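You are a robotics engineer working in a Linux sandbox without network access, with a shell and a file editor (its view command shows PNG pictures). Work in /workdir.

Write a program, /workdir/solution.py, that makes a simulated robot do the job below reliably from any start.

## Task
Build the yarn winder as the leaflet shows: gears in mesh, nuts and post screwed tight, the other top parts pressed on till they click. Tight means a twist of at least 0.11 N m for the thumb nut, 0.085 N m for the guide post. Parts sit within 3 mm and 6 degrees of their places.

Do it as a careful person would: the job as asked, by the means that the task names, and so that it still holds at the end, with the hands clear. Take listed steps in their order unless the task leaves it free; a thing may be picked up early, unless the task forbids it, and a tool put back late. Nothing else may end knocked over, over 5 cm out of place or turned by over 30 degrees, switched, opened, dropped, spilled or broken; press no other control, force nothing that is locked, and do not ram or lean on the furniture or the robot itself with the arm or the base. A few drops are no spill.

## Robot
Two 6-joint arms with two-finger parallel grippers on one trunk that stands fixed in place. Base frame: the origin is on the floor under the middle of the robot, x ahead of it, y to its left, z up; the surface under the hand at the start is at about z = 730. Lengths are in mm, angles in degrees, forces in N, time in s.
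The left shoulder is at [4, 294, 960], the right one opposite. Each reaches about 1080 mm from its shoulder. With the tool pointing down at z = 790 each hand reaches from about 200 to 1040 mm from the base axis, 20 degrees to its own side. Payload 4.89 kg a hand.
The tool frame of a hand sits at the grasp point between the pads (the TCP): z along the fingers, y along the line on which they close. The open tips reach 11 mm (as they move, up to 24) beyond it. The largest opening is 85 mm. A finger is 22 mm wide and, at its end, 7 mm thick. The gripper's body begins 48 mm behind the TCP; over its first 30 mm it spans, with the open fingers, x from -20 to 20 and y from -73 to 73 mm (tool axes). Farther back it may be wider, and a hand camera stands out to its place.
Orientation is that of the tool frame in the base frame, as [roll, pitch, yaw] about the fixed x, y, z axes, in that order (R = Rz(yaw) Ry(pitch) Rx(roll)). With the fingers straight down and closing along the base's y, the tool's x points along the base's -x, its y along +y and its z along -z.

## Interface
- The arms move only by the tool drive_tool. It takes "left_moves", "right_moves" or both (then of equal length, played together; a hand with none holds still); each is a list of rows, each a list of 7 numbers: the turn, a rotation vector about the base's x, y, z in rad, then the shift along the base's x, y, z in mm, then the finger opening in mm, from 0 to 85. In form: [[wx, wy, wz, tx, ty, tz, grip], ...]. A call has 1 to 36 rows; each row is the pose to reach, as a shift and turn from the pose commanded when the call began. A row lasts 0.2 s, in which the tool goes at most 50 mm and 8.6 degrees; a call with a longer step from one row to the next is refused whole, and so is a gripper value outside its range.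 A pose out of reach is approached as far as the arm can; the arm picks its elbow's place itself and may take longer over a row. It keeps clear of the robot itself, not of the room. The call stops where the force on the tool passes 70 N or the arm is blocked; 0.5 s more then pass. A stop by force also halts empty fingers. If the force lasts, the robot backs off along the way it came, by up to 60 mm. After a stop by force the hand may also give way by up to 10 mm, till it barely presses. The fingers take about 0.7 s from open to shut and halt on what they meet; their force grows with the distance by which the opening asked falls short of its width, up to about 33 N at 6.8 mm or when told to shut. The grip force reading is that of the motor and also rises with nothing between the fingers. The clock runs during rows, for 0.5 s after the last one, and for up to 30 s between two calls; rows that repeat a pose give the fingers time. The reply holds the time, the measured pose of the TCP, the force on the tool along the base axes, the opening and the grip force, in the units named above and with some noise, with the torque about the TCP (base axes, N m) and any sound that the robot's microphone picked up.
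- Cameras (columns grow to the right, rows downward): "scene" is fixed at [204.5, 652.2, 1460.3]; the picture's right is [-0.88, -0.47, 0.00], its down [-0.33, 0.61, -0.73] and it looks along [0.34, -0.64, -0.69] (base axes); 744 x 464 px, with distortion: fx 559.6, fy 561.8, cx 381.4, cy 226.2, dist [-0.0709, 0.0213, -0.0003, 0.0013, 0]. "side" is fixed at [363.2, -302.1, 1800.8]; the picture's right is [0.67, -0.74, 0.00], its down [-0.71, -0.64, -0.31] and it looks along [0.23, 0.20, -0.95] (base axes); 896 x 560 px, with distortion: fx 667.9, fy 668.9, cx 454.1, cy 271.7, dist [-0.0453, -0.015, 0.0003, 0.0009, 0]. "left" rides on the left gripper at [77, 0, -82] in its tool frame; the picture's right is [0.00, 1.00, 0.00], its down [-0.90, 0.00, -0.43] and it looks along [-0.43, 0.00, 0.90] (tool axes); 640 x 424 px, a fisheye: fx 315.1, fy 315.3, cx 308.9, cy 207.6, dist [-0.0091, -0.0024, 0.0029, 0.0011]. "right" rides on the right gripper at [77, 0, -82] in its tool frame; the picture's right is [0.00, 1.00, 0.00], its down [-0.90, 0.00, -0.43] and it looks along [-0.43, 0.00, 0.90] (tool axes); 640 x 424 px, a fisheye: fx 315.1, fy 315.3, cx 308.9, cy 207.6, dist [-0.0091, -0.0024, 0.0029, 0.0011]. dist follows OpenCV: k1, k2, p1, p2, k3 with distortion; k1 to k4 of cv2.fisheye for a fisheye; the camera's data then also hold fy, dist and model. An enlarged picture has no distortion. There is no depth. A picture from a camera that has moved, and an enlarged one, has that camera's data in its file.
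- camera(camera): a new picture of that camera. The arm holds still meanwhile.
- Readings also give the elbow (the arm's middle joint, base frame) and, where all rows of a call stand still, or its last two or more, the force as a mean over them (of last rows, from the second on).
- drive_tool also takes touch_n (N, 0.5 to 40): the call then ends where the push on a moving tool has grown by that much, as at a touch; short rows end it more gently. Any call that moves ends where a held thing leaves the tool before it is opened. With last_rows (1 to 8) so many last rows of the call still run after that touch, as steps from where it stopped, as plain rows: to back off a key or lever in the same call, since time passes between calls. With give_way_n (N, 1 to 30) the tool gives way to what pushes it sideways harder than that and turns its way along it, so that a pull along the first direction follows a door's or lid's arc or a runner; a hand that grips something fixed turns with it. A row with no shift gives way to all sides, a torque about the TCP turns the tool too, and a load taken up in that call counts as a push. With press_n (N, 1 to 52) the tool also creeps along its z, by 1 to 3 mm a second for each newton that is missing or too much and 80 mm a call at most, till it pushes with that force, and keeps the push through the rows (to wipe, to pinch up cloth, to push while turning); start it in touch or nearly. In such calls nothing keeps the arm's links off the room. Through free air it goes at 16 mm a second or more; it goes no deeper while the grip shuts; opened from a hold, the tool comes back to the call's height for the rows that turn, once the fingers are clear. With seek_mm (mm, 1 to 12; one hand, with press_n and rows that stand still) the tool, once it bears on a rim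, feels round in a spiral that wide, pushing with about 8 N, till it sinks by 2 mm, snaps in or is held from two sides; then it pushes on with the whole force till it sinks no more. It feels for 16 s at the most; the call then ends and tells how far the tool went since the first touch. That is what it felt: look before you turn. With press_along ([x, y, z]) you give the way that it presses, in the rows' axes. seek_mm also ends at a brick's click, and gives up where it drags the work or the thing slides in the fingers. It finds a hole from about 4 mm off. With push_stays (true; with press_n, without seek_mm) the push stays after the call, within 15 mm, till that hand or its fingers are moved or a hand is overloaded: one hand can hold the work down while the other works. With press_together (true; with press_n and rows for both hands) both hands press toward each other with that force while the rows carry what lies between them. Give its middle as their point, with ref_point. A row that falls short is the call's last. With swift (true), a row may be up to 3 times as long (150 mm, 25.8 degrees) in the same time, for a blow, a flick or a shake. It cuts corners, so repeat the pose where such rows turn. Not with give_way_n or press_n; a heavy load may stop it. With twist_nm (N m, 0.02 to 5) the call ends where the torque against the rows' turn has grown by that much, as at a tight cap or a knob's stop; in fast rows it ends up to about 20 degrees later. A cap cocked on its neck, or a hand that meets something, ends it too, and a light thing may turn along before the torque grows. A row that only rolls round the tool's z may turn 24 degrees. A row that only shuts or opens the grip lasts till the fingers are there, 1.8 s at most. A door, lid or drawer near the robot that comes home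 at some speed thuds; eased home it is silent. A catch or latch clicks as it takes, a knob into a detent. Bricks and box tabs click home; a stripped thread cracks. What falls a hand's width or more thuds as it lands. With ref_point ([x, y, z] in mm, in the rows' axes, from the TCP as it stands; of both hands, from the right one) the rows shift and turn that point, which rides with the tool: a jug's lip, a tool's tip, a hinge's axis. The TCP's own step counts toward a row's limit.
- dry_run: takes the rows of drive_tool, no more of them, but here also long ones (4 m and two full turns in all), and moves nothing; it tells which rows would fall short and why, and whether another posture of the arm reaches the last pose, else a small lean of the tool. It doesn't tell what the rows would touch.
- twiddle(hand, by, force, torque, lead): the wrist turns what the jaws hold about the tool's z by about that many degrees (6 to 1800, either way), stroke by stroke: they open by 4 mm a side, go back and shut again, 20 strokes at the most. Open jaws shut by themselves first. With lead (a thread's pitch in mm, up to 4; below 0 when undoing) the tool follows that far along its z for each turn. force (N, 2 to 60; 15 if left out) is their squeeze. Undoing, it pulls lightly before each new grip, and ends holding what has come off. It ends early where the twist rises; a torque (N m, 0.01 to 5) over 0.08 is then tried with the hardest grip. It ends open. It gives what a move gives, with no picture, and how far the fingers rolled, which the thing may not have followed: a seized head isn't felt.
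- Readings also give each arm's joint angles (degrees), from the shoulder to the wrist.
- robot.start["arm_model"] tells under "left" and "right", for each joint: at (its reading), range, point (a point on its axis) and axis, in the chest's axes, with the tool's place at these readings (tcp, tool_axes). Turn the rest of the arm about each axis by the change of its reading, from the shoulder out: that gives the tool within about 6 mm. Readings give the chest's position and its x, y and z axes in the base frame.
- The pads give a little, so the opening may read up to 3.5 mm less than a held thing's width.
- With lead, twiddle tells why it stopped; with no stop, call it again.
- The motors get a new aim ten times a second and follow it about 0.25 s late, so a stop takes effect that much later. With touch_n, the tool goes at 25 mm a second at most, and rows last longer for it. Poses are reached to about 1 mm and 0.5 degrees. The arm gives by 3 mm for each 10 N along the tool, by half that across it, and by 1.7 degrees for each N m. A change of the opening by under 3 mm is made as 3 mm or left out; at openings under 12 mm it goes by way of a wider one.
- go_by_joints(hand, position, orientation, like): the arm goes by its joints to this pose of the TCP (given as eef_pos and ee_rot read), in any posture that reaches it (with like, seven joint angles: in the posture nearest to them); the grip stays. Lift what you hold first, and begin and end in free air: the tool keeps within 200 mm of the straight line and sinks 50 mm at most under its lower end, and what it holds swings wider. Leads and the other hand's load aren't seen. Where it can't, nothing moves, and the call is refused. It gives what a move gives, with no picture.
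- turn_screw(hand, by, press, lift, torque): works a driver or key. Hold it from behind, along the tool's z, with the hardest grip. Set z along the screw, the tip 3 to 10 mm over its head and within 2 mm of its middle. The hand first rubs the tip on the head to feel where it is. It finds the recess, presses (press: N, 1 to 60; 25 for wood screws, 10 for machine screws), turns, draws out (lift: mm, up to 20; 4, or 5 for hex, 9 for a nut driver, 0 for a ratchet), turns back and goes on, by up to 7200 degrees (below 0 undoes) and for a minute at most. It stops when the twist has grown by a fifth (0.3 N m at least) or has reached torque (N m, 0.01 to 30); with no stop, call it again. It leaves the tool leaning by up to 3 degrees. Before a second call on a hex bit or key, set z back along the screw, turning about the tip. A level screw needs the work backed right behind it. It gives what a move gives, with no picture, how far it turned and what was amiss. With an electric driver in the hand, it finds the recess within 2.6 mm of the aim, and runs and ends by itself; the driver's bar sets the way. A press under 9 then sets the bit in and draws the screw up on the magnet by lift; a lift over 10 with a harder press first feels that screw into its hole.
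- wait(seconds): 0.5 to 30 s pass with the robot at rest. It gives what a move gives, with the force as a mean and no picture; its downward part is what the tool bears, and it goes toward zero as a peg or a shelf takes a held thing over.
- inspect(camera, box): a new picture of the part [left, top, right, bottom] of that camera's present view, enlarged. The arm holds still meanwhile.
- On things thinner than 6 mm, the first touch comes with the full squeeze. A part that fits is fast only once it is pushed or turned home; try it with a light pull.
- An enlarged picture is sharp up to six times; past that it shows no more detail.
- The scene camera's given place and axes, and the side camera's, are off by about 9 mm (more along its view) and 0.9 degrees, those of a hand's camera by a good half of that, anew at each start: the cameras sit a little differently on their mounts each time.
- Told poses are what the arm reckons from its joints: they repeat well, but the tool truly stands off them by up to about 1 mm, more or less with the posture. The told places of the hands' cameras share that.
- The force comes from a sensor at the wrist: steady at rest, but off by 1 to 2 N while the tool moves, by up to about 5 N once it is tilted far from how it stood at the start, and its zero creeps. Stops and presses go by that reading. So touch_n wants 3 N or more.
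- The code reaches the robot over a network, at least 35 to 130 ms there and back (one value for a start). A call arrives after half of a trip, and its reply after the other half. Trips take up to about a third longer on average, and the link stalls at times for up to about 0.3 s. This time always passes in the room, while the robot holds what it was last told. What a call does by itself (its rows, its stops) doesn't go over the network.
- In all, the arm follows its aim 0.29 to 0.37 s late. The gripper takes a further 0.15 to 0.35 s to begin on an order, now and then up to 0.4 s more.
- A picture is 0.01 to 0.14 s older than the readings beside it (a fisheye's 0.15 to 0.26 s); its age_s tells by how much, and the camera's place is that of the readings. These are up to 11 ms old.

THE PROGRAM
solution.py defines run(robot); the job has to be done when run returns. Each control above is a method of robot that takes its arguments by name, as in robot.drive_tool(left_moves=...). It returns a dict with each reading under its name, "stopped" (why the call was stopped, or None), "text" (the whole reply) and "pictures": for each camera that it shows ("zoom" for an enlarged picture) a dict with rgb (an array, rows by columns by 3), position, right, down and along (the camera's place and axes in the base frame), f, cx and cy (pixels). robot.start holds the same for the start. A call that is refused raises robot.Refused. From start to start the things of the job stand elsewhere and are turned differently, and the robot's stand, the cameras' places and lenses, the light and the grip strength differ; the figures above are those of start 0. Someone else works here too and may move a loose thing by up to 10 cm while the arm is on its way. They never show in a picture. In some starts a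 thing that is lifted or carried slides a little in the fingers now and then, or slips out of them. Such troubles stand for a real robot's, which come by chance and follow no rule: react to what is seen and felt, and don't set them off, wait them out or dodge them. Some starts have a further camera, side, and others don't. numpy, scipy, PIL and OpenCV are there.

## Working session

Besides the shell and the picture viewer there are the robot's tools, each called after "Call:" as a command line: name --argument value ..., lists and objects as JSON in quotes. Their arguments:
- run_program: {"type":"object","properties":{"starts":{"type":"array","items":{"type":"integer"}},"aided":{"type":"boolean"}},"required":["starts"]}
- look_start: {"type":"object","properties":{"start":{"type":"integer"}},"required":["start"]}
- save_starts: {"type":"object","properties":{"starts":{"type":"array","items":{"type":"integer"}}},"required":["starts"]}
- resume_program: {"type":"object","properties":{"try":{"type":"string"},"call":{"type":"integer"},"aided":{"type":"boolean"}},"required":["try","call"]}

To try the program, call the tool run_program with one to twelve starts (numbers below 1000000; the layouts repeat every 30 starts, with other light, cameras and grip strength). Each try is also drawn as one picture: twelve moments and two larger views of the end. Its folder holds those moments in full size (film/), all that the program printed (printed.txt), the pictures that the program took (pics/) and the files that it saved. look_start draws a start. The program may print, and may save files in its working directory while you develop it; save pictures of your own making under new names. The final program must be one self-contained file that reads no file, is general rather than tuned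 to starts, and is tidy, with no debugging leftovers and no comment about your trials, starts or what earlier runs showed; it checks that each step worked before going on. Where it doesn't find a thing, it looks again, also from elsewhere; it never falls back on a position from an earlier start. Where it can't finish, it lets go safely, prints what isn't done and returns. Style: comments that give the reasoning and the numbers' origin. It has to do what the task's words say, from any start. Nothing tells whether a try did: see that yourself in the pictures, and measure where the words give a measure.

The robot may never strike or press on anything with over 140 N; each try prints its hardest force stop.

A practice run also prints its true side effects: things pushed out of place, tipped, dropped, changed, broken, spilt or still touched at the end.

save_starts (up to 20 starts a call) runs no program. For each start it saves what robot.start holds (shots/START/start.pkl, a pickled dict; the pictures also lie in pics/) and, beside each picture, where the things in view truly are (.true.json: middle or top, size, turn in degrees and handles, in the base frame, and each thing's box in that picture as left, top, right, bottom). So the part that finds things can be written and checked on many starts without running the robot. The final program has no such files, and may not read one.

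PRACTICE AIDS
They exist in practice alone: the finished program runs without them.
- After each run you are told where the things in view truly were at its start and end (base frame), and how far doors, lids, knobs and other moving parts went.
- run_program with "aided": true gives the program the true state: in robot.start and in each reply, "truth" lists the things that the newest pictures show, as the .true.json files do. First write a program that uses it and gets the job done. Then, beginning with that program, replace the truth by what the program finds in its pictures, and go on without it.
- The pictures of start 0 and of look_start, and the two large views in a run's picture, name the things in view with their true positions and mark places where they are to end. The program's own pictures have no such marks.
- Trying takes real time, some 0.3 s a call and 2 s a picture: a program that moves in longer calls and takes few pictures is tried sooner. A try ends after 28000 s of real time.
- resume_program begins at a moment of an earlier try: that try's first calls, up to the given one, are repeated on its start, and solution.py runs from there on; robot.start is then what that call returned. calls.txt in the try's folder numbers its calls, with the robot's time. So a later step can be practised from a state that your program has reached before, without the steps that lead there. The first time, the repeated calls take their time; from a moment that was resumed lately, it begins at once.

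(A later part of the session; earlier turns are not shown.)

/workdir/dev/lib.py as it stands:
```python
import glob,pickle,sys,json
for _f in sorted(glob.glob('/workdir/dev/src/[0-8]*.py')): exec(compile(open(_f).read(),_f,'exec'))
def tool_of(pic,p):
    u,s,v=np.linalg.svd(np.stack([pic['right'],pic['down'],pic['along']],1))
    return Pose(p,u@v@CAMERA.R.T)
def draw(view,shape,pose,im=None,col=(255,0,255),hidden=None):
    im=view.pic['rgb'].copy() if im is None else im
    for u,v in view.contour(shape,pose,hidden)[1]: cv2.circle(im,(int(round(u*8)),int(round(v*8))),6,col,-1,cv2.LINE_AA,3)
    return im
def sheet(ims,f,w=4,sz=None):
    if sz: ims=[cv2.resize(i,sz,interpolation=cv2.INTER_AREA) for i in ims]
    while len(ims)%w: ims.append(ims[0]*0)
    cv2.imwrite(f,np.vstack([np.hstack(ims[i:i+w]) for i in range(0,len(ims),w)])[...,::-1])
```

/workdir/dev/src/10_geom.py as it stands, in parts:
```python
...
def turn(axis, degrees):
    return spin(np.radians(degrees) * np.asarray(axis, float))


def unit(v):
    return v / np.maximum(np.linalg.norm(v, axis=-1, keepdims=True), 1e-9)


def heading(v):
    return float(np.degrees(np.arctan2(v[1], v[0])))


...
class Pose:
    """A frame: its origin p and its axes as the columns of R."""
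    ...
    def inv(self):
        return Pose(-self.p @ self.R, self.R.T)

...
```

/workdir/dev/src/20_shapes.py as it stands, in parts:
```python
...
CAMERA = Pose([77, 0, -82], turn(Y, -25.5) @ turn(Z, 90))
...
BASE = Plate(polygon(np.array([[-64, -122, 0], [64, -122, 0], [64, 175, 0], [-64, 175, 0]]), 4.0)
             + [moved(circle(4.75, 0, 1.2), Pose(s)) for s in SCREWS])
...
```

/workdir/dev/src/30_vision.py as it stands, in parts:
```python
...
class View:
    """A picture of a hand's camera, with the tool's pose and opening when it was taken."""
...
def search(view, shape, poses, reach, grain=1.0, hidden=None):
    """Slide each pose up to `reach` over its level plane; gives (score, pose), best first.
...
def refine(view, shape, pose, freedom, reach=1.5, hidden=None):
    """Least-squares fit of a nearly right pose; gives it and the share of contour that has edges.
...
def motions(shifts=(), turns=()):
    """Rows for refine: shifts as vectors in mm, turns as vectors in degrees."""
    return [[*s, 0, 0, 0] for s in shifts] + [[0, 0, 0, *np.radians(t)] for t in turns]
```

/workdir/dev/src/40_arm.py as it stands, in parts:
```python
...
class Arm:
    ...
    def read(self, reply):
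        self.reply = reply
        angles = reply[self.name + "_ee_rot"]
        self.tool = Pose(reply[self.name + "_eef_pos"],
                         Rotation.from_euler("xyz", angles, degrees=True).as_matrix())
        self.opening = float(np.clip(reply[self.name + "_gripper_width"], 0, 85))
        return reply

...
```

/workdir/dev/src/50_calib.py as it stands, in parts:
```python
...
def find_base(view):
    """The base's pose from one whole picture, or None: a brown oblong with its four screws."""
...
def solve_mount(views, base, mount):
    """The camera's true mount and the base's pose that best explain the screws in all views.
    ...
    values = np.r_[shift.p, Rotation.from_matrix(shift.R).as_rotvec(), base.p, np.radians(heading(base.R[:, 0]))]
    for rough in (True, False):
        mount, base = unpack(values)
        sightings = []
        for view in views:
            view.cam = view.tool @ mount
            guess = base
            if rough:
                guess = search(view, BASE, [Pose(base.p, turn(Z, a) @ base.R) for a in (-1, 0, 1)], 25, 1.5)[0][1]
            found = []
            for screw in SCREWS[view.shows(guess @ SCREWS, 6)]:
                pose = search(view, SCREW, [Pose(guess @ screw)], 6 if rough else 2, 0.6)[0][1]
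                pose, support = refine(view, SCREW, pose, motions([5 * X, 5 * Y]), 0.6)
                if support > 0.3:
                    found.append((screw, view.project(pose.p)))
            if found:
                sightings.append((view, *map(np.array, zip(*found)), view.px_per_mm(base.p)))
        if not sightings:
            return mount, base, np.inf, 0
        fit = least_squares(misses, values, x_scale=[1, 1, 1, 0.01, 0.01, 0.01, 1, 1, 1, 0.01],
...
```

Call:
run_program --starts '[0,1,2,3,4,5,6,7,8,9,10,11]' --aided true

```text
start 0: the program ran to its end; ended at 77 s after 48 calls; force stops 0; side effects: none; picture: runs/007_start0/film.png
truly, at the start (base frame, mm): gear spacer middle [609.0, -443.0, 735.0], turned 133.0 degrees; gear spacer middle [812.0, -411.0, 735.0], turned 45.0 degrees; gear spacer middle [550.0, -279.0, 735.0], turned 164.0 degrees; large gear middle [659.0, -246.0, 745.0], turned 26.0 degrees; middle gear middle [447.0, -79.0, 741.0], turned 4.0 degrees; small gear middle [765.0, -67.0, 755.0], turned -28.0 degrees; thumb nut middle [501.0, -12.0, 736.0], turned -32.0 degrees; thumb nut middle [583.0, 300.0, 736.0], turned -140.0 degrees; thumb nut middle [618.0, 397.0, 736.0], turned -115.0 degrees; crank handle middle [497.0, -189.0, 741.0], turned -105.0 degrees; yarn platter middle [606.0, 193.0, 738.0], turned 49.0 degrees; winding cone middle [450.0, 225.0, 752.0], turned -55.0 degrees; tension spool middle [920.0, -283.0, 741.0], turned -139.0 degrees; guide post middle [748.0, 134.0, 740.0], turned 129.0 degrees; guide eye middle [817.0, 295.0, 738.0], turned -145.0 degrees; yarn winder leaflet middle [917.0, -32.0, 863.0], turned -90.0 degrees
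truly, at the end (base frame, mm): gear spacer middle [609.0, -443.0, 735.0], turned 133.0 degrees; gear spacer middle [812.0, -411.0, 735.0], turned 45.0 degrees; gear spacer middle [550.0, -279.0, 735.0], turned 164.0 degrees; large gear middle [659.0, -246.0, 745.0], turned 26.0 degrees; middle gear middle [447.0, -79.0, 741.0], turned 4.0 degrees; small gear middle [765.0, -67.0, 755.0], turned -28.0 degrees; thumb nut middle [501.0, -12.0, 736.0], turned -32.0 degrees; thumb nut middle [583.0, 300.0, 736.0], turned -140.0 degrees; thumb nut middle [618.0, 397.0, 736.0], turned -115.0 degrees; crank handle middle [497.0, -189.0, 741.0], turned -105.0 degrees; yarn platter middle [606.0, 193.0, 738.0], turned 49.0 degrees; winding cone middle [450.0, 225.0, 752.0], turned -55.0 degrees; tension spool middle [920.0, -283.0, 741.0], turned -139.0 degrees; guide post middle [748.0, 134.0, 740.0], turned 129.0 degrees; guide eye middle [817.0, 295.0, 738.0], turned -145.0 degrees; braiding bobbin middle [555.0, 467.0, 748.0], turned -90.0 degrees
base [619.3 -39.5 750. ] 0.0
left [-6.49 -0.48  7.63] [ 0.   -0.27 -0.38] [620.   -45.94 749.5 ] 0.2 0.114 24
right [ 0.72 -0.4  -1.03] [-0.19  0.4  -0.39] [620.12 -45.89 750.79] 0.59 0.237 21

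start 1: the program ran to its end; ended at 76 s after 48 calls; force stops 0; side effects: none; picture: runs/007_start1/film.png
truly, at the start (base frame, mm): gear spacer middle [748.0, -109.0, 735.0], turned 29.0 degrees; gear spacer middle [715.0, -182.0, 735.0], turned -12.0 degrees; gear spacer middle [869.0, -218.0, 735.0], turned -67.0 degrees; large gear middle [686.0, -282.0, 745.0], turned 157.0 degrees; middle gear middle [559.0, -163.0, 741.0], turned -112.0 degrees; small gear middle [752.0, -419.0, 755.0], turned 92.0 degrees; thumb nut middle [892.0, 317.0, 736.0], turned 12.0 degrees; thumb nut middle [766.0, 230.0, 736.0], turned 95.0 degrees; thumb nut middle [815.0, 377.0, 736.0], turned -101.0 degrees; crank handle middle [478.0, -385.0, 741.0], turned 148.0 degrees; yarn platter middle [785.0, 123.0, 738.0], turned 159.0 degrees; winding cone middle [507.0, 234.0, 752.0], turned 140.0 degrees; tension spool middle [571.0, -365.0, 741.0], turned -67.0 degrees; guide post middle [517.0, 60.0, 740.0], turned -90.0 degrees; guide eye middle [622.0, 216.0, 738.0], turned 7.0 degrees; braiding bobbin middle [605.0, 467.0, 748.0], turned -90.0 degrees
truly, at the end (base frame, mm): gear spacer middle [748.0, -109.0, 735.0], turned 29.0 degrees; gear spacer middle [715.0, -182.0, 735.0], turned -12.0 degrees; gear spacer middle [869.0, -218.0, 735.0], turned -67.0 degrees; large gear middle [686.0, -282.0, 745.0], turned 157.0 degrees; middle gear middle [559.0, -163.0, 741.0], turned -112.0 degrees; small gear middle [752.0, -419.0, 755.0], turned 92.0 degrees; thumb nut middle [892.0, 317.0, 736.0], turned 12.0 degrees; thumb nut middle [766.0, 230.0, 736.0], turned 95.0 degrees; thumb nut middle [815.0, 377.0, 736.0], turned -101.0 degrees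; crank handle middle [478.0, -385.0, 741.0], turned 148.0 degrees; yarn platter middle [785.0, 123.0, 738.0], turned 159.0 degrees; winding cone middle [507.0, 234.0, 752.0], turned 140.0 degrees; tension spool middle [571.0, -365.0, 741.0], turned -67.0 degrees; guide post middle [517.0, 60.0, 740.0], turned -90.0 degrees; guide eye middle [622.0, 216.0, 738.0], turned 7.0 degrees; braiding bobbin middle [605.0, 467.0, 748.0], turned -90.0 degrees
base [664.8 -49.9 750. ] 0.0
left [ 2.7   2.45 -0.1 ] [-0.2   0.39 -0.15] [670.73 -45.94 749.3 ] 0.3 0.15 21
right [ 5.67 -2.31  2.05] [-0.48 -0.01 -0.23] [669.21 -46.15 748.71] 0.0 0.184 23

start 2: the program ran to its end; ended at 76 s after 48 calls; force stops 0; side effects: none; picture: runs/007_start2/film.png
truly, at the start (base frame, mm): gear spacer middle [621.0, -365.0, 735.0], turned -56.0 degrees; gear spacer middle [593.0, -81.0, 735.0], turned -121.0 degrees; gear spacer middle [500.0, -440.0, 735.0], turned -37.0 degrees; large gear middle [655.0, -256.0, 745.0], turned -33.0 degrees; middle gear middle [937.0, -441.0, 741.0], turned -40.0 degrees; small gear middle [814.0, -257.0, 755.0], turned -26.0 degrees; thumb nut middle [759.0, -89.0, 736.0], turned -88.0 degrees; thumb nut middle [583.0, -18.0, 736.0], turned 58.0 degrees; thumb nut middle [829.0, 87.0, 736.0], turned 138.0 degrees; crank handle middle [964.0, -298.0, 741.0], turned 62.0 degrees; yarn platter middle [745.0, 207.0, 738.0], turned -9.0 degrees; winding cone middle [529.0, 119.0, 752.0], turned 47.0 degrees; tension spool middle [767.0, -401.0, 741.0], turned -110.0 degrees; guide post middle [604.0, 241.0, 740.0], turned 35.0 degrees; guide eye middle [831.0, 315.0, 738.0], turned 134.0 degrees
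truly, at the end (base frame, mm): gear spacer middle [621.0, -365.0, 735.0], turned -56.0 degrees; gear spacer middle [593.0, -81.0, 735.0], turned -121.0 degrees; gear spacer middle [500.0, -440.0, 735.0], turned -37.0 degrees; large gear middle [655.0, -256.0, 745.0], turned -33.0 degrees; middle gear middle [937.0, -441.0, 741.0], turned -40.0 degrees; small gear middle [814.0, -257.0, 755.0], turned -26.0 degrees; thumb nut middle [759.0, -89.0, 736.0], turned -88.0 degrees; thumb nut middle [583.0, -18.0, 736.0], turned 58.0 degrees; thumb nut middle [829.0, 87.0, 736.0], turned 138.0 degrees; crank handle middle [964.0, -298.0, 741.0], turned 62.0 degrees; yarn platter middle [745.0, 207.0, 738.0], turned -9.0 degrees; winding cone middle [529.0, 119.0, 752.0], turned 47.0 degrees; tension spool middle [767.0, -401.0, 741.0], turned -110.0 degrees; guide post middle [604.0, 241.0, 740.0], turned 35.0 degrees; guide eye middle [831.0, 315.0, 738.0], turned 134.0 degrees; braiding bobbin middle [605.0, 467.0, 748.0], turned -90.0 degrees
base [673.2 -50.3 750. ] 0.0
left [ 1.62 -2.7  -1.18] [ 0.11  0.15 -0.  ] [670.05 -46.47 750.42] 0.19 0.177 22
right [-0.64  3.99  4.11] [-0.2  -0.51 -0.5 ] [670.94 -46.5  749.93] 0.04 0.193 22

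start 3: the program ran to its end; ended at 67 s after 40 calls; force stops 0; side effects: none; picture: runs/007_start3/film.png
truly, at the start (base frame, mm): gear spacer middle [845.0, -278.0, 735.0], turned 37.0 degrees; gear spacer middle [969.0, -419.0, 735.0], turned -105.0 degrees; gear spacer middle [620.0, -221.0, 735.0], turned 132.0 degrees; large gear middle [856.0, -366.0, 745.0], turned -14.0 degrees; middle gear middle [721.0, -552.0, 741.0], turned 143.0 degrees; small gear middle [663.0, -430.0, 755.0], turned 54.0 degrees; thumb nut middle [533.0, -19.0, 736.0], turned -92.0 degrees; thumb nut middle [932.0, 273.0, 736.0], turned 134.0 degrees; thumb nut middle [513.0, 103.0, 736.0], turned -29.0 degrees; crank handle middle [1071.0, -417.0, 741.0], turned 17.0 degrees; yarn platter middle [779.0, 207.0, 738.0], turned -46.0 degrees; winding cone middle [659.0, 24.0, 752.0], turned 156.0 degrees; tension spool middle [1006.0, -350.0, 741.0], turned 84.0 degrees; guide post middle [884.0, -98.0, 740.0], turned 115.0 degrees; guide eye middle [599.0, 97.0, 738.0], turned -8.0 degrees
truly, at the end (base frame, mm): gear spacer middle [845.0, -278.0, 735.0], turned 37.0 degrees; gear spacer middle [969.0, -419.0, 735.0], turned -105.0 degrees; gear spacer middle [620.0, -221.0, 735.0], turned 132.0 degrees; large gear middle [856.0, -366.0, 745.0], turned -14.0 degrees; middle gear middle [721.0, -552.0, 741.0], turned 143.0 degrees; small gear middle [663.0, -430.0, 755.0], turned 54.0 degrees; thumb nut middle [533.0, -19.0, 736.0], turned -92.0 degrees; thumb nut middle [932.0, 273.0, 736.0], turned 134.0 degrees; thumb nut middle [513.0, 103.0, 736.0], turned -29.0 degrees; crank handle middle [1071.0, -417.0, 741.0], turned 17.0 degrees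; yarn platter middle [779.0, 207.0, 738.0], turned -46.0 degrees; winding cone middle [659.0, 24.0, 752.0], turned 156.0 degrees; tension spool middle [1006.0, -350.0, 741.0], turned 84.0 degrees; guide post middle [884.0, -98.0, 740.0], turned 115.0 degrees; guide eye middle [599.0, 97.0, 738.0], turned -8.0 degrees
base [ 767.8 -156.5  750. ] 0.0
skip left 0 20
skip left 110 0
skip left -80 18
left [ 6.06 -1.88 -3.78] [-0.4   0.19  0.25] [ 769.81 -147.89  748.76] -0.41 0.073 12
skip survey left 60 40
right [5.08 1.11 7.76] [ 0.04  0.15 -0.26] [ 770.28 -146.85  749.95] 0.31 0.226 23

start 4: the program ran to its end; ended at 79 s after 48 calls; force stops 0; side effects: none; picture: runs/007_start4/film.png
truly, at the start (base frame, mm): gear spacer middle [749.0, -564.0, 735.0], turned -153.0 degrees; gear spacer middle [574.0, -449.0, 735.0], turned -159.0 degrees; gear spacer middle [730.0, -222.0, 735.0], turned 68.0 degrees; large gear middle [431.0, -222.0, 745.0], turned -99.0 degrees; middle gear middle [668.0, -444.0, 741.0], turned 32.0 degrees; small gear middle [821.0, -481.0, 755.0], turned -72.0 degrees; thumb nut middle [808.0, 140.0, 736.0], turned -80.0 degrees; thumb nut middle [746.0, -80.0, 736.0], turned -6.0 degrees; thumb nut middle [679.0, 45.0, 736.0], turned 51.0 degrees; crank handle middle [743.0, -340.0, 741.0], turned 86.0 degrees; yarn platter middle [501.0, -58.0, 738.0], turned 109.0 degrees; winding cone middle [878.0, 226.0, 752.0], turned -70.0 degrees; tension spool middle [359.0, -369.0, 741.0], turned -96.0 degrees; guide post middle [751.0, 59.0, 740.0], turned -141.0 degrees; guide eye middle [481.0, 294.0, 738.0], turned -108.0 degrees
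truly, at the end (base frame, mm): gear spacer middle [749.0, -564.0, 735.0], turned -153.0 degrees; gear spacer middle [574.0, -449.0, 735.0], turned -159.0 degrees; gear spacer middle [730.0, -222.0, 735.0], turned 68.0 degrees; large gear middle [431.0, -222.0, 745.0], turned -99.0 degrees; middle gear middle [668.0, -444.0, 741.0], turned 32.0 degrees; small gear middle [821.0, -481.0, 755.0], turned -72.0 degrees; thumb nut middle [808.0, 140.0, 736.0], turned -80.0 degrees; thumb nut middle [746.0, -80.0, 736.0], turned -6.0 degrees; thumb nut middle [679.0, 45.0, 736.0], turned 51.0 degrees; crank handle middle [743.0, -340.0, 741.0], turned 86.0 degrees; yarn platter middle [501.0, -58.0, 738.0], turned 109.0 degrees; winding cone middle [878.0, 226.0, 752.0], turned -70.0 degrees; tension spool middle [359.0, -369.0, 741.0], turned -96.0 degrees; guide post middle [751.0, 59.0, 740.0], turned -141.0 degrees; guide eye middle [481.0, 294.0, 738.0], turned -108.0 degrees; braiding bobbin middle [555.0, 433.0, 748.0], turned -90.0 degrees
base [ 615.8 -153.7  750. ] 0.0
left [ 6.35 -1.02 -2.3 ] [-0.37  0.33 -0.33] [ 619.98 -145.76  749.31] 0.6 0.183 22
right [ 0.89  0.3  -3.83] [-0.53 -0.41 -0.08] [ 620.81 -148.96  749.85] 0.17 0.971 12

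start 5: the program ran to its end; ended at 75 s after 44 calls; force stops 0; side effects: none; picture: runs/007_start5/film.png
truly, at the start (base frame, mm): gear spacer middle [448.0, -219.0, 735.0], turned -32.0 degrees; gear spacer middle [780.0, -346.0, 735.0], turned -63.0 degrees; gear spacer middle [585.0, -182.0, 735.0], turned 84.0 degrees; large gear middle [680.0, -320.0, 745.0], turned -74.0 degrees; middle gear middle [814.0, -509.0, 741.0], turned -138.0 degrees; small gear middle [795.0, -252.0, 755.0], turned 142.0 degrees; thumb nut middle [595.0, 358.0, 736.0], turned -47.0 degrees; thumb nut middle [469.0, 130.0, 736.0], turned 120.0 degrees; thumb nut middle [849.0, 55.0, 736.0], turned 168.0 degrees; crank handle middle [851.0, -95.0, 741.0], turned 27.0 degrees; yarn platter middle [872.0, 343.0, 738.0], turned -76.0 degrees; winding cone middle [630.0, 187.0, 752.0], turned 76.0 degrees; tension spool middle [865.0, -384.0, 741.0], turned 104.0 degrees; guide post middle [849.0, 232.0, 740.0], turned 113.0 degrees; guide eye middle [520.0, 69.0, 738.0], turned 25.0 degrees; braiding bobbin middle [655.0, 417.0, 748.0], turned -90.0 degrees
truly, at the end (base frame, mm): gear spacer middle [448.0, -219.0, 735.0], turned -32.0 degrees; gear spacer middle [780.0, -346.0, 735.0], turned -63.0 degrees; gear spacer middle [585.0, -182.0, 735.0], turned 84.0 degrees; large gear middle [680.0, -320.0, 745.0], turned -74.0 degrees; middle gear middle [814.0, -509.0, 741.0], turned -138.0 degrees; small gear middle [795.0, -252.0, 755.0], turned 142.0 degrees; thumb nut middle [595.0, 358.0, 736.0], turned -47.0 degrees; thumb nut middle [469.0, 130.0, 736.0], turned 120.0 degrees; thumb nut middle [849.0, 55.0, 736.0], turned 168.0 degrees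; crank handle middle [851.0, -95.0, 741.0], turned 27.0 degrees; yarn platter middle [872.0, 343.0, 738.0], turned -76.0 degrees; winding cone middle [630.0, 187.0, 752.0], turned 76.0 degrees; tension spool middle [865.0, -384.0, 741.0], turned 104.0 degrees; guide post middle [849.0, 232.0, 740.0], turned 113.0 degrees; guide eye middle [520.0, 69.0, 738.0], turned 25.0 degrees; braiding bobbin middle [655.0, 417.0, 748.0], turned -90.0 degrees
base [ 719.5 -120.6  750. ] 0.0
skip left 0 20
skip left -80 18
left [ 2.37 -1.19  3.36] [-0.26  0.18  0.12] [719.84 -96.49 749.4 ] 0.12 0.133 14
right [-1.95 -0.28 -1.99] [-0.56 -0.05 -0.19] [719.59 -97.38 748.49] 0.25 0.252 20

start 6: the program ran to its end; ended at 76 s after 48 calls; force stops 0; side effects: none; picture: runs/007_start6/film.png
truly, at the start (base frame, mm): gear spacer middle [701.0, -277.0, 735.0], turned -134.0 degrees; gear spacer middle [715.0, -160.0, 735.0], turned 70.0 degrees; gear spacer middle [604.0, -565.0, 735.0], turned -48.0 degrees; large gear middle [429.0, -352.0, 745.0], turned 61.0 degrees; middle gear middle [803.0, -468.0, 741.0], turned -46.0 degrees; small gear middle [534.0, -207.0, 755.0], turned 65.0 degrees; thumb nut middle [543.0, -109.0, 736.0], turned 129.0 degrees; thumb nut middle [638.0, 226.0, 736.0], turned -175.0 degrees; thumb nut middle [417.0, 265.0, 736.0], turned 175.0 degrees; crank handle middle [431.0, -244.0, 741.0], turned -46.0 degrees; yarn platter middle [708.0, 72.0, 738.0], turned 46.0 degrees; winding cone middle [726.0, -57.0, 752.0], turned 0.0 degrees; tension spool middle [767.0, -386.0, 741.0], turned 125.0 degrees; guide post middle [851.0, 237.0, 740.0], turned -10.0 degrees; guide eye middle [430.0, 157.0, 738.0], turned 18.0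 degrees; yarn winder leaflet middle [909.0, -152.0, 863.0], turned -89.0 degrees
truly, at the end (base frame, mm): gear spacer middle [701.0, -277.0, 735.0], turned -134.0 degrees; gear spacer middle [715.0, -160.0, 735.0], turned 70.0 degrees; gear spacer middle [604.0, -565.0, 735.0], turned -48.0 degrees; large gear middle [429.0, -352.0, 745.0], turned 61.0 degrees; middle gear middle [803.0, -468.0, 741.0], turned -46.0 degrees; small gear middle [534.0, -207.0, 755.0], turned 65.0 degrees; thumb nut middle [543.0, -109.0, 736.0], turned 129.0 degrees; thumb nut middle [638.0, 226.0, 736.0], turned -175.0 degrees; thumb nut middle [417.0, 265.0, 736.0], turned 175.0 degrees; crank handle middle [431.0, -244.0, 741.0], turned -46.0 degrees; yarn platter middle [708.0, 72.0, 738.0], turned 46.0 degrees; winding cone middle [726.0, -57.0, 752.0], turned 0.0 degrees; tension spool middle [767.0, -386.0, 741.0], turned 125.0 degrees; guide post middle [851.0, 237.0, 740.0], turned -10.0 degrees; guide eye middle [430.0, 157.0, 738.0], turned 18.0 degrees; braiding bobbin middle [555.0, 433.0, 748.0], turned -90.0 degrees
base [ 620.3 -148.8  750. ] 0.0
left [ 1.17 -1.79  9.78] [-0.04 -0.3   0.17] [ 620.04 -146.28  749.68] 0.32 0.182 24
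right [4.01 5.24 6.66] [-0.21 -0.06 -0.1 ] [ 619.15 -146.45  748.71] -0.02 0.144 22

start 7: the program ran to its end; ended at 78 s after 48 calls; force stops 0; side effects: none; picture: runs/007_start7/film.png
truly, at the start (base frame, mm): gear spacer middle [570.0, -319.0, 735.0], turned 38.0 degrees; gear spacer middle [527.0, -182.0, 735.0], turned 154.0 degrees; gear spacer middle [549.0, -475.0, 735.0], turned -138.0 degrees; large gear middle [736.0, -220.0, 745.0], turned 165.0 degrees; middle gear middle [422.0, -480.0, 741.0], turned -1.0 degrees; small gear middle [743.0, -394.0, 755.0], turned -44.0 degrees; thumb nut middle [690.0, 205.0, 736.0], turned -15.0 degrees; thumb nut middle [374.0, 57.0, 736.0], turned -129.0 degrees; thumb nut middle [491.0, 0.0, 736.0], turned 133.0 degrees; crank handle middle [398.0, -329.0, 741.0], turned 71.0 degrees; yarn platter middle [682.0, 117.0, 738.0], turned 15.0 degrees; winding cone middle [424.0, 236.0, 752.0], turned -169.0 degrees; tension spool middle [870.0, -418.0, 741.0], turned -86.0 degrees; guide post middle [466.0, 109.0, 740.0], turned -41.0 degrees; guide eye middle [768.0, -17.0, 738.0], turned 73.0 degrees
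truly, at the end (base frame, mm): gear spacer middle [570.0, -319.0, 735.0], turned 38.0 degrees; gear spacer middle [527.0, -182.0, 735.0], turned 154.0 degrees; gear spacer middle [549.0, -475.0, 735.0], turned -138.0 degrees; large gear middle [736.0, -220.0, 745.0], turned 165.0 degrees; middle gear middle [422.0, -480.0, 741.0], turned -1.0 degrees; small gear middle [743.0, -394.0, 755.0], turned -44.0 degrees; thumb nut middle [690.0, 205.0, 736.0], turned -15.0 degrees; thumb nut middle [374.0, 57.0, 736.0], turned -129.0 degrees; thumb nut middle [491.0, 0.0, 736.0], turned 133.0 degrees; crank handle middle [398.0, -329.0, 741.0], turned 71.0 degrees; yarn platter middle [682.0, 117.0, 738.0], turned 15.0 degrees; winding cone middle [424.0, 236.0, 752.0], turned -169.0 degrees; tension spool middle [870.0, -418.0, 741.0], turned -86.0 degrees; guide post middle [466.0, 109.0, 740.0], turned -41.0 degrees; guide eye middle [768.0, -17.0, 738.0], turned 73.0 degrees; braiding bobbin middle [555.0, 433.0, 748.0], turned -90.0 degrees
base [ 619.6 -148.6  750. ] 0.0
left [ 1.39 -4.2   1.45] [-0.46  0.12 -0.1 ] [ 619.89 -146.38  749.74] 0.16 0.176 22
right [ 7.06  1.46 -1.29] [-0.07 -0.32  0.15] [ 619.85 -146.26  750.08] 0.19 0.142 21

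start 8: the program ran to its end; ended at 76 s after 48 calls; force stops 0; side effects: none; picture: runs/007_start8/film.png
truly, at the start (base frame, mm): gear spacer middle [880.0, -310.0, 735.0], turned -94.0 degrees; gear spacer middle [877.0, -444.0, 735.0], turned 27.0 degrees; gear spacer middle [846.0, -374.0, 735.0], turned -13.0 degrees; large gear middle [647.0, -287.0, 745.0], turned -174.0 degrees; middle gear middle [581.0, -413.0, 741.0], turned 62.0 degrees; small gear middle [404.0, -168.0, 755.0], turned -91.0 degrees; thumb nut middle [629.0, 325.0, 736.0], turned -38.0 degrees; thumb nut middle [555.0, 31.0, 736.0], turned 73.0 degrees; thumb nut middle [747.0, 363.0, 736.0], turned 18.0 degrees; crank handle middle [536.0, -28.0, 741.0], turned -129.0 degrees; yarn platter middle [667.0, 218.0, 738.0], turned -91.0 degrees; winding cone middle [469.0, 114.0, 752.0], turned 128.0 degrees; tension spool middle [762.0, -144.0, 741.0], turned 69.0 degrees; guide post middle [772.0, 129.0, 740.0], turned -98.0 degrees; guide eye middle [898.0, 312.0, 738.0], turned -144.0 degrees
truly, at the end (base frame, mm): gear spacer middle [880.0, -310.0, 735.0], turned -94.0 degrees; gear spacer middle [877.0, -444.0, 735.0], turned 27.0 degrees; gear spacer middle [846.0, -374.0, 735.0], turned -13.0 degrees; large gear middle [647.0, -287.0, 745.0], turned -174.0 degrees; middle gear middle [581.0, -413.0, 741.0], turned 62.0 degrees; small gear middle [404.0, -168.0, 755.0], turned -91.0 degrees; thumb nut middle [629.0, 325.0, 736.0], turned -38.0 degrees; thumb nut middle [555.0, 31.0, 736.0], turned 73.0 degrees; thumb nut middle [747.0, 363.0, 736.0], turned 18.0 degrees; crank handle middle [536.0, -28.0, 741.0], turned -129.0 degrees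; yarn platter middle [667.0, 218.0, 738.0], turned -91.0 degrees; winding cone middle [469.0, 114.0, 752.0], turned 128.0 degrees; tension spool middle [762.0, -144.0, 741.0], turned 69.0 degrees; guide post middle [772.0, 129.0, 740.0], turned -98.0 degrees; guide eye middle [898.0, 312.0, 738.0], turned -144.0 degrees; braiding bobbin middle [605.0, 467.0, 748.0], turned -90.0 degrees
base [669.7 -46.2 750. ] 0.0
left [-1.06 -2.01 -6.8 ] [-0.09  0.45  0.02] [669.79 -46.33 749.35] 0.03 0.176 21
right [-3.94  0.13  0.39] [-0.06 -0.18  0.05] [669.98 -47.68 749.13] -0.51 0.19 21

start 9: the program ran to its end; ended at 82 s after 48 calls; force stops 0; side effects: none; picture: runs/007_start9/film.png
truly, at the start (base frame, mm): gear spacer middle [658.0, -305.0, 735.0], turned -1.0 degrees; gear spacer middle [678.0, -226.0, 735.0], turned -15.0 degrees; gear spacer middle [461.0, -220.0, 735.0], turned -94.0 degrees; large gear middle [529.0, -123.0, 745.0], turned -100.0 degrees; middle gear middle [560.0, -353.0, 741.0], turned 64.0 degrees; small gear middle [875.0, -309.0, 755.0], turned 107.0 degrees; thumb nut middle [882.0, 368.0, 736.0], turned 30.0 degrees; thumb nut middle [549.0, 21.0, 736.0], turned 91.0 degrees; thumb nut middle [725.0, 144.0, 736.0], turned -56.0 degrees; crank handle middle [548.0, -470.0, 741.0], turned 55.0 degrees; yarn platter middle [588.0, 258.0, 738.0], turned -59.0 degrees; winding cone middle [461.0, 92.0, 752.0], turned 176.0 degrees; tension spool middle [761.0, -85.0, 741.0], turned 149.0 degrees; guide post middle [941.0, 316.0, 740.0], turned -14.0 degrees; guide eye middle [756.0, 218.0, 738.0], turned -87.0 degrees; yarn winder leaflet middle [960.0, 10.0, 863.0], turned -89.0 degrees
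truly, at the end (base frame, mm): gear spacer middle [658.0, -305.0, 735.0], turned -1.0 degrees; gear spacer middle [678.0, -226.0, 735.0], turned -15.0 degrees; gear spacer middle [461.0, -220.0, 735.0], turned -94.0 degrees; large gear middle [529.0, -123.0, 745.0], turned -100.0 degrees; middle gear middle [560.0, -353.0, 741.0], turned 64.0 degrees; small gear middle [875.0, -309.0, 755.0], turned 107.0 degrees; thumb nut middle [882.0, 368.0, 736.0], turned 30.0 degrees; thumb nut middle [549.0, 21.0, 736.0], turned 91.0 degrees; thumb nut middle [725.0, 144.0, 736.0], turned -56.0 degrees; crank handle middle [548.0, -470.0, 741.0], turned 55.0 degrees; yarn platter middle [588.0, 258.0, 738.0], turned -59.0 degrees; winding cone middle [461.0, 92.0, 752.0], turned 176.0 degrees; tension spool middle [761.0, -85.0, 741.0], turned 149.0 degrees; guide post middle [941.0, 316.0, 740.0], turned -14.0 degrees; guide eye middle [756.0, 218.0, 738.0], turned -87.0 degrees; braiding bobbin middle [605.0, 467.0, 748.0], turned -90.0 degrees
base [668.3 -52.4 750. ] 0.0
left [1.470e+00 1.000e-02 1.181e+01] [-0.11 -0.04  0.15] [670.06 -46.31 749.6 ] -0.13 0.127 23
right [ 0.35 -2.48  6.43] [ 0.37 -0.21  0.54] [669.32 -46.64 749.97] -0.58 0.112 23

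start 10: the program ran to its end; ended at 74 s after 44 calls; force stops 0; side effects: none; picture: runs/007_start10/film.png
truly, at the start (base frame, mm): gear spacer middle [855.0, -446.0, 735.0], turned -168.0 degrees; gear spacer middle [718.0, -504.0, 735.0], turned 84.0 degrees; gear spacer middle [575.0, -153.0, 735.0], turned -144.0 degrees; large gear middle [611.0, -333.0, 745.0], turned -161.0 degrees; middle gear middle [754.0, -438.0, 741.0], turned 13.0 degrees; small gear middle [911.0, -384.0, 755.0], turned -129.0 degrees; thumb nut middle [742.0, 43.0, 736.0], turned -177.0 degrees; thumb nut middle [807.0, 177.0, 736.0], turned 160.0 degrees; thumb nut middle [690.0, 295.0, 736.0], turned -63.0 degrees; crank handle middle [402.0, -379.0, 741.0], turned -178.0 degrees; yarn platter middle [522.0, -12.0, 738.0], turned 44.0 degrees; winding cone middle [737.0, 239.0, 752.0], turned -82.0 degrees; tension spool middle [800.0, -166.0, 741.0], turned 126.0 degrees; guide post middle [545.0, 152.0, 740.0], turned 134.0 degrees; guide eye middle [901.0, 162.0, 738.0], turned -6.0 degrees
truly, at the end (base frame, mm): gear spacer middle [855.0, -446.0, 735.0], turned -168.0 degrees; gear spacer middle [718.0, -504.0, 735.0], turned 84.0 degrees; gear spacer middle [575.0, -153.0, 735.0], turned -144.0 degrees; large gear middle [611.0, -333.0, 745.0], turned -161.0 degrees; middle gear middle [754.0, -438.0, 741.0], turned 13.0 degrees; small gear middle [911.0, -384.0, 755.0], turned -129.0 degrees; thumb nut middle [742.0, 43.0, 736.0], turned -177.0 degrees; thumb nut middle [807.0, 177.0, 736.0], turned 160.0 degrees; thumb nut middle [690.0, 295.0, 736.0], turned -63.0 degrees; crank handle middle [402.0, -379.0, 741.0], turned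 -178.0 degrees; yarn platter middle [522.0, -12.0, 738.0], turned 44.0 degrees; winding cone middle [737.0, 239.0, 752.0], turned -82.0 degrees; tension spool middle [800.0, -166.0, 741.0], turned 126.0 degrees; guide post middle [545.0, 152.0, 740.0], turned 134.0 degrees; guide eye middle [901.0, 162.0, 738.0], turned -6.0 degrees; braiding bobbin middle [605.0, 433.0, 748.0], turned -90.0 degrees
base [ 668.9 -152.7  750. ] -1.0
skip left 0 20
skip left -80 18
left [ 7.01 -0.87 -8.1 ] [ 0.2   0.1  -0.17] [ 670.26 -146.66  749.81] 0.23 0.148 13
right [ 0.7  -2.78 10.17] [ 0.17  0.32 -0.6 ] [ 670.32 -146.93  750.16] 0.14 0.164 22

start 11: the program ran to its end; ended at 71 s after 40 calls; force stops 0; side effects: none; picture: runs/007_start11/film.png
truly, at the start (base frame, mm): gear spacer middle [595.0, -156.0, 735.0], turned -117.0 degrees; gear spacer middle [912.0, -53.0, 735.0], turned -114.0 degrees; gear spacer middle [818.0, -213.0, 735.0], turned -156.0 degrees; large gear middle [735.0, -224.0, 745.0], turned 90.0 degrees; middle gear middle [878.0, -295.0, 741.0], turned 117.0 degrees; small gear middle [616.0, -374.0, 755.0], turned -163.0 degrees; thumb nut middle [743.0, 186.0, 736.0], turned 156.0 degrees; thumb nut middle [597.0, 2.0, 736.0], turned 12.0 degrees; thumb nut middle [588.0, 127.0, 736.0], turned -153.0 degrees; crank handle middle [829.0, -490.0, 741.0], turned -153.0 degrees; yarn platter middle [958.0, 283.0, 738.0], turned -119.0 degrees; winding cone middle [738.0, 385.0, 752.0], turned 171.0 degrees; tension spool middle [820.0, -415.0, 741.0], turned 72.0 degrees; guide post middle [870.0, 29.0, 740.0], turned -140.0 degrees; guide eye middle [610.0, 332.0, 738.0], turned -152.0 degrees
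truly, at the end (base frame, mm): gear spacer middle [595.0, -156.0, 735.0], turned -117.0 degrees; gear spacer middle [912.0, -53.0, 735.0], turned -114.0 degrees; gear spacer middle [818.0, -213.0, 735.0], turned -156.0 degrees; large gear middle [735.0, -224.0, 745.0], turned 90.0 degrees; middle gear middle [878.0, -295.0, 741.0], turned 117.0 degrees; small gear middle [616.0, -374.0, 755.0], turned -163.0 degrees; thumb nut middle [743.0, 186.0, 736.0], turned 156.0 degrees; thumb nut middle [597.0, 2.0, 736.0], turned 12.0 degrees; thumb nut middle [588.0, 127.0, 736.0], turned -153.0 degrees; crank handle middle [829.0, -490.0, 741.0], turned -153.0 degrees; yarn platter middle [958.0, 283.0, 738.0], turned -119.0 degrees; winding cone middle [738.0, 385.0, 752.0], turned 171.0 degrees; tension spool middle [820.0, -415.0, 741.0], turned 72.0 degrees; guide post middle [870.0, 29.0, 740.0], turned -140.0 degrees; guide eye middle [610.0, 332.0, 738.0], turned -152.0 degrees
base [764.7 -42.7 750. ] -1.0
skip left 0 20
skip left -80 18
left [-0.08 -1.64 -4.79] [-0.26 -0.41  0.08] [769.92 -46.25 749.34] 0.09 0.166 15
skip survey left 60 40
skip right 0 20
right [-0.79  4.82 -3.38] [-0.27 -0.44 -0.74] [770.3  -45.79 751.11] 0.09 0.147 18
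```

```bash
cd /workdir
cat > dev/ds.py <<'EOF'
exec(open('/workdir/dev/lib.py').read())
def load(s,run='007'):
    d=pickle.load(open(f'/workdir/runs/{run}_start{s}/data.pkl','rb'))
    mounts={t[1]:(Pose(t[2],t[3]),Pose(t[4],t[5])) for t in d if t[0]=='mount'}
    views=[(t[0],t[1],View(t[2],Pose(t[3],t[4]),mounts[t[1]][0],t[5])) for t in d if t[0]!='mount']
    return mounts,views
EOF
cat > /tmp/a.py <<'EOF'
exec(open('/workdir/dev/ds.py').read())
m,vs=load(4)
ims=[]
for tag,arm,v in vs:
    if tag=='cal' and arm=='right':
        im=draw(v,BASE,m[arm][1]); ims.append(im)
sheet(ims,'/tmp/o.png',4,(480,480))
EOF
python3 /tmp/a.py
```

```text
(no output)
```

View /tmp/o.png

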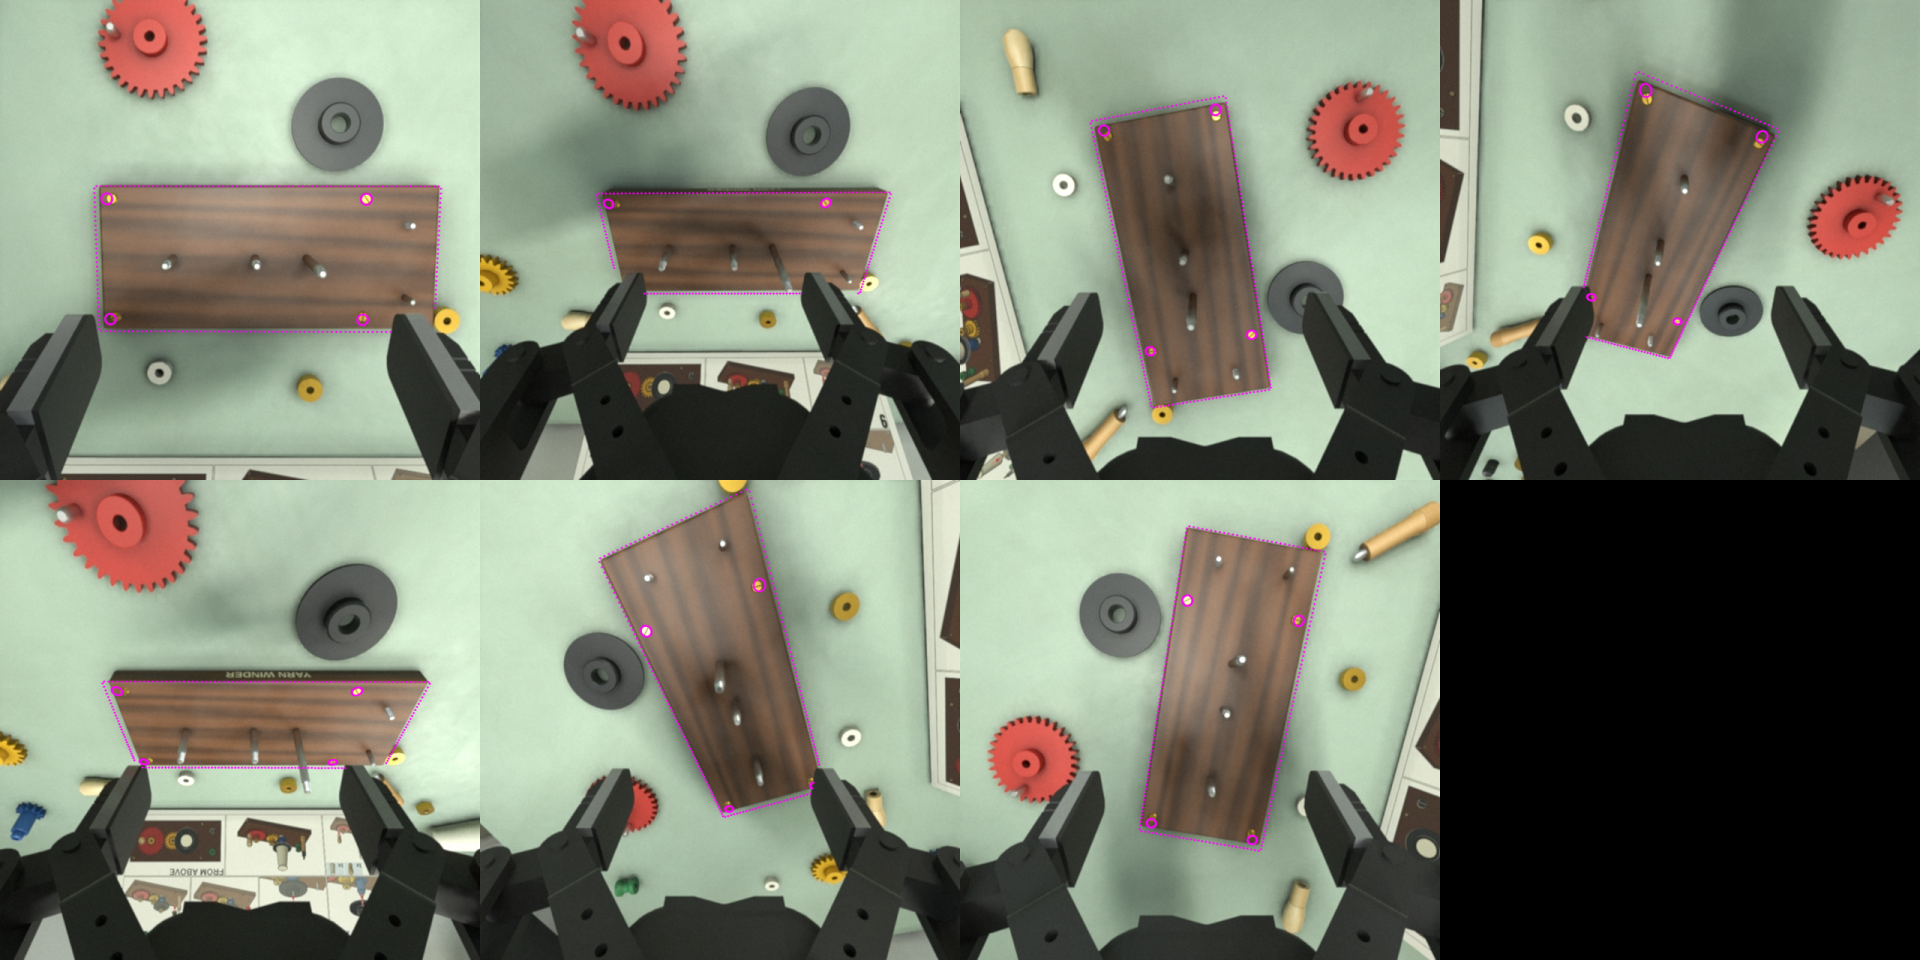

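```bash
cd /workdir && python3 - <<'EOF'
import re
p='dev/src/50_calib.py'
s=open(p).read()
s=s.replace("""                guess = search(view, BASE, [Pose(base.p, turn(Z, a) @ base.R) for a in (-1, 0, 1)], 25, 1.5)[0][1]
""","""                # An uncalibrated camera sees the base shifted, turned and at a wrong distance.
                along = unit(base.p - view.cam.p)
                guesses = [search(view, BASE, [Pose(base.p + d * along, turn(Z, a) @ base.R)
                                               for a in (-1, 0, 1)], 25, 1.5)[0] for d in (-8, 0, 8)]
                guess = max(guesses, key=lambda item: item[0])[1]
                guess = refine(view, BASE, guess, motions(5 * np.eye(3), np.eye(3)), 2.5)[0]
""")
s=s.replace("6 if rough else 2, 0.6)","2.5 if rough else 1.5, 0.6)")
open(p,'w').write(s)
EOF
cat > /tmp/a.py <<'EOF'
exec(open('/workdir/dev/ds.py').read())
import time
for s in range(12):
    m,vs=load(s)
    first=[v for t,a,v in vs if t=='first'][0]; first.cam=first.tool@CAMERA
    base=find_base(first)
    for arm in ('left','right'):
        t0=time.process_time()
        mo,b,sc,n=solve_mount([v for t,a,v in vs if t=='cal' and a==arm],base,CAMERA)
        mm=CAMERA.inv()@mo
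        print(s,arm,mm.p.round(2),np.degrees(Rotation.from_matrix(mm.R).as_rotvec()).round(2),b.p.round(2),round(heading(b.R[:,0]),2),round(sc,3),n,round(time.process_time()-t0,1))
EOF
python3 /tmp/a.py
```

```text
0 left [-6.45 -0.52  7.64] [-0.   -0.28 -0.36] [619.99 -45.95 749.5 ] 0.19 0.122 24 1.3
0 right [ 0.65 -0.33 -1.08] [-0.18  0.41 -0.33] [620.1  -45.91 750.85] 0.53 0.224 21 1.2
1 left [ 2.91  2.43 -0.09] [-0.2   0.36 -0.23] [670.75 -45.9  749.28] 0.39 0.163 21 1.1
1 right [ 5.65 -2.23  2.01] [-0.47 -0.01 -0.23] [669.2  -46.15 748.74] 0.0 0.19 23 1.1
2 left [ 1.6  -2.71 -1.18] [ 0.11  0.15 -0.01] [670.05 -46.47 750.43] 0.2 0.167 22 1.1
2 right [-0.64  4.11  4.07] [-0.18 -0.52 -0.51] [670.94 -46.5  749.98] 0.05 0.201 22 1.1
3 left [ 6.04 -1.91 -3.79] [-0.4   0.19  0.24] [ 769.81 -147.9   748.76] -0.41 0.074 12 0.6
3 right [5.05 1.09 7.78] [ 0.03  0.16 -0.27] [ 770.28 -146.85  749.92] 0.31 0.222 23 1.1
4 left [ 6.41 -0.99 -2.28] [-0.36  0.32 -0.32] [ 619.97 -145.75  749.33] 0.59 0.205 22 1.1
4 right [ -1.44   0.27 -11.69] [-0.57  0.02 -0.19] [ 620.11 -146.01  750.13] 0.38 0.134 20 1.1
5 left [ 2.43 -1.18  3.31] [-0.26  0.16  0.2 ] [719.86 -96.51 749.47] 0.04 0.126 14 0.7
5 right [-1.89 -0.34 -1.96] [-0.57 -0.06 -0.19] [719.59 -97.38 748.46] 0.25 0.243 20 1.0
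6 left [ 1.15 -1.81  9.78] [-0.05 -0.29  0.19] [ 620.05 -146.29  749.68] 0.31 0.198 24 1.1
6 right [4.03 5.23 6.65] [-0.21 -0.06 -0.1 ] [ 619.14 -146.45  748.74] -0.02 0.147 22 1.1
7 left [ 1.38 -4.22  1.45] [-0.47  0.12 -0.1 ] [ 619.89 -146.38  749.74] 0.16 0.186 22 1.0
7 right [ 6.95  1.47 -1.33] [-0.07 -0.3   0.12] [ 619.85 -146.25  750.11] 0.23 0.163 21 1.0
8 left [-0.9  -2.25 -6.68] [-0.13  0.42 -0.03] [669.81 -46.31 749.23] 0.08 0.194 21 1.0
8 right [-3.94  0.05  0.43] [-0.07 -0.19  0.06] [669.98 -47.68 749.08] -0.51 0.194 21 1.0
9 left [ 1.53 -0.15 11.92] [-0.14 -0.05  0.03] [670.08 -46.28 749.48] -0.02 0.144 25 1.1
9 right [ 0.39 -2.5   6.45] [ 0.37 -0.22  0.51] [669.33 -46.63 749.95] -0.55 0.112 23 1.1
10 left [ 7.15 -0.86 -8.12] [ 0.19  0.07 -0.13] [ 670.25 -146.67  749.82] 0.18 0.144 13 0.7
10 right [ 0.64 -2.81 10.19] [ 0.17  0.33 -0.61] [ 670.33 -146.92  750.13] 0.15 0.157 22 1.1
11 left [-0.05 -1.63 -4.79] [-0.25 -0.42  0.06] [769.93 -46.25 749.34] 0.1 0.148 15 0.7
11 right [-0.84  4.88 -3.41] [-0.26 -0.43 -0.74] [770.3  -45.79 751.15] 0.09 0.153 18 0.9
```

```bash
cd /workdir && cat > /tmp/a.py <<'EOF'
exec(open('/workdir/dev/ds.py').read())
ims=[]
for s in (3,9):
    m,vs=load(s)
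    ims+=[v.pic['rgb'] for t,a,v in vs if t=='survey']
    while len(ims)%4: ims.append(ims[0]*0)
sheet(ims,'/tmp/o.png',4,(480,318))
EOF
python3 /tmp/a.py
```

```text
(no output)
```

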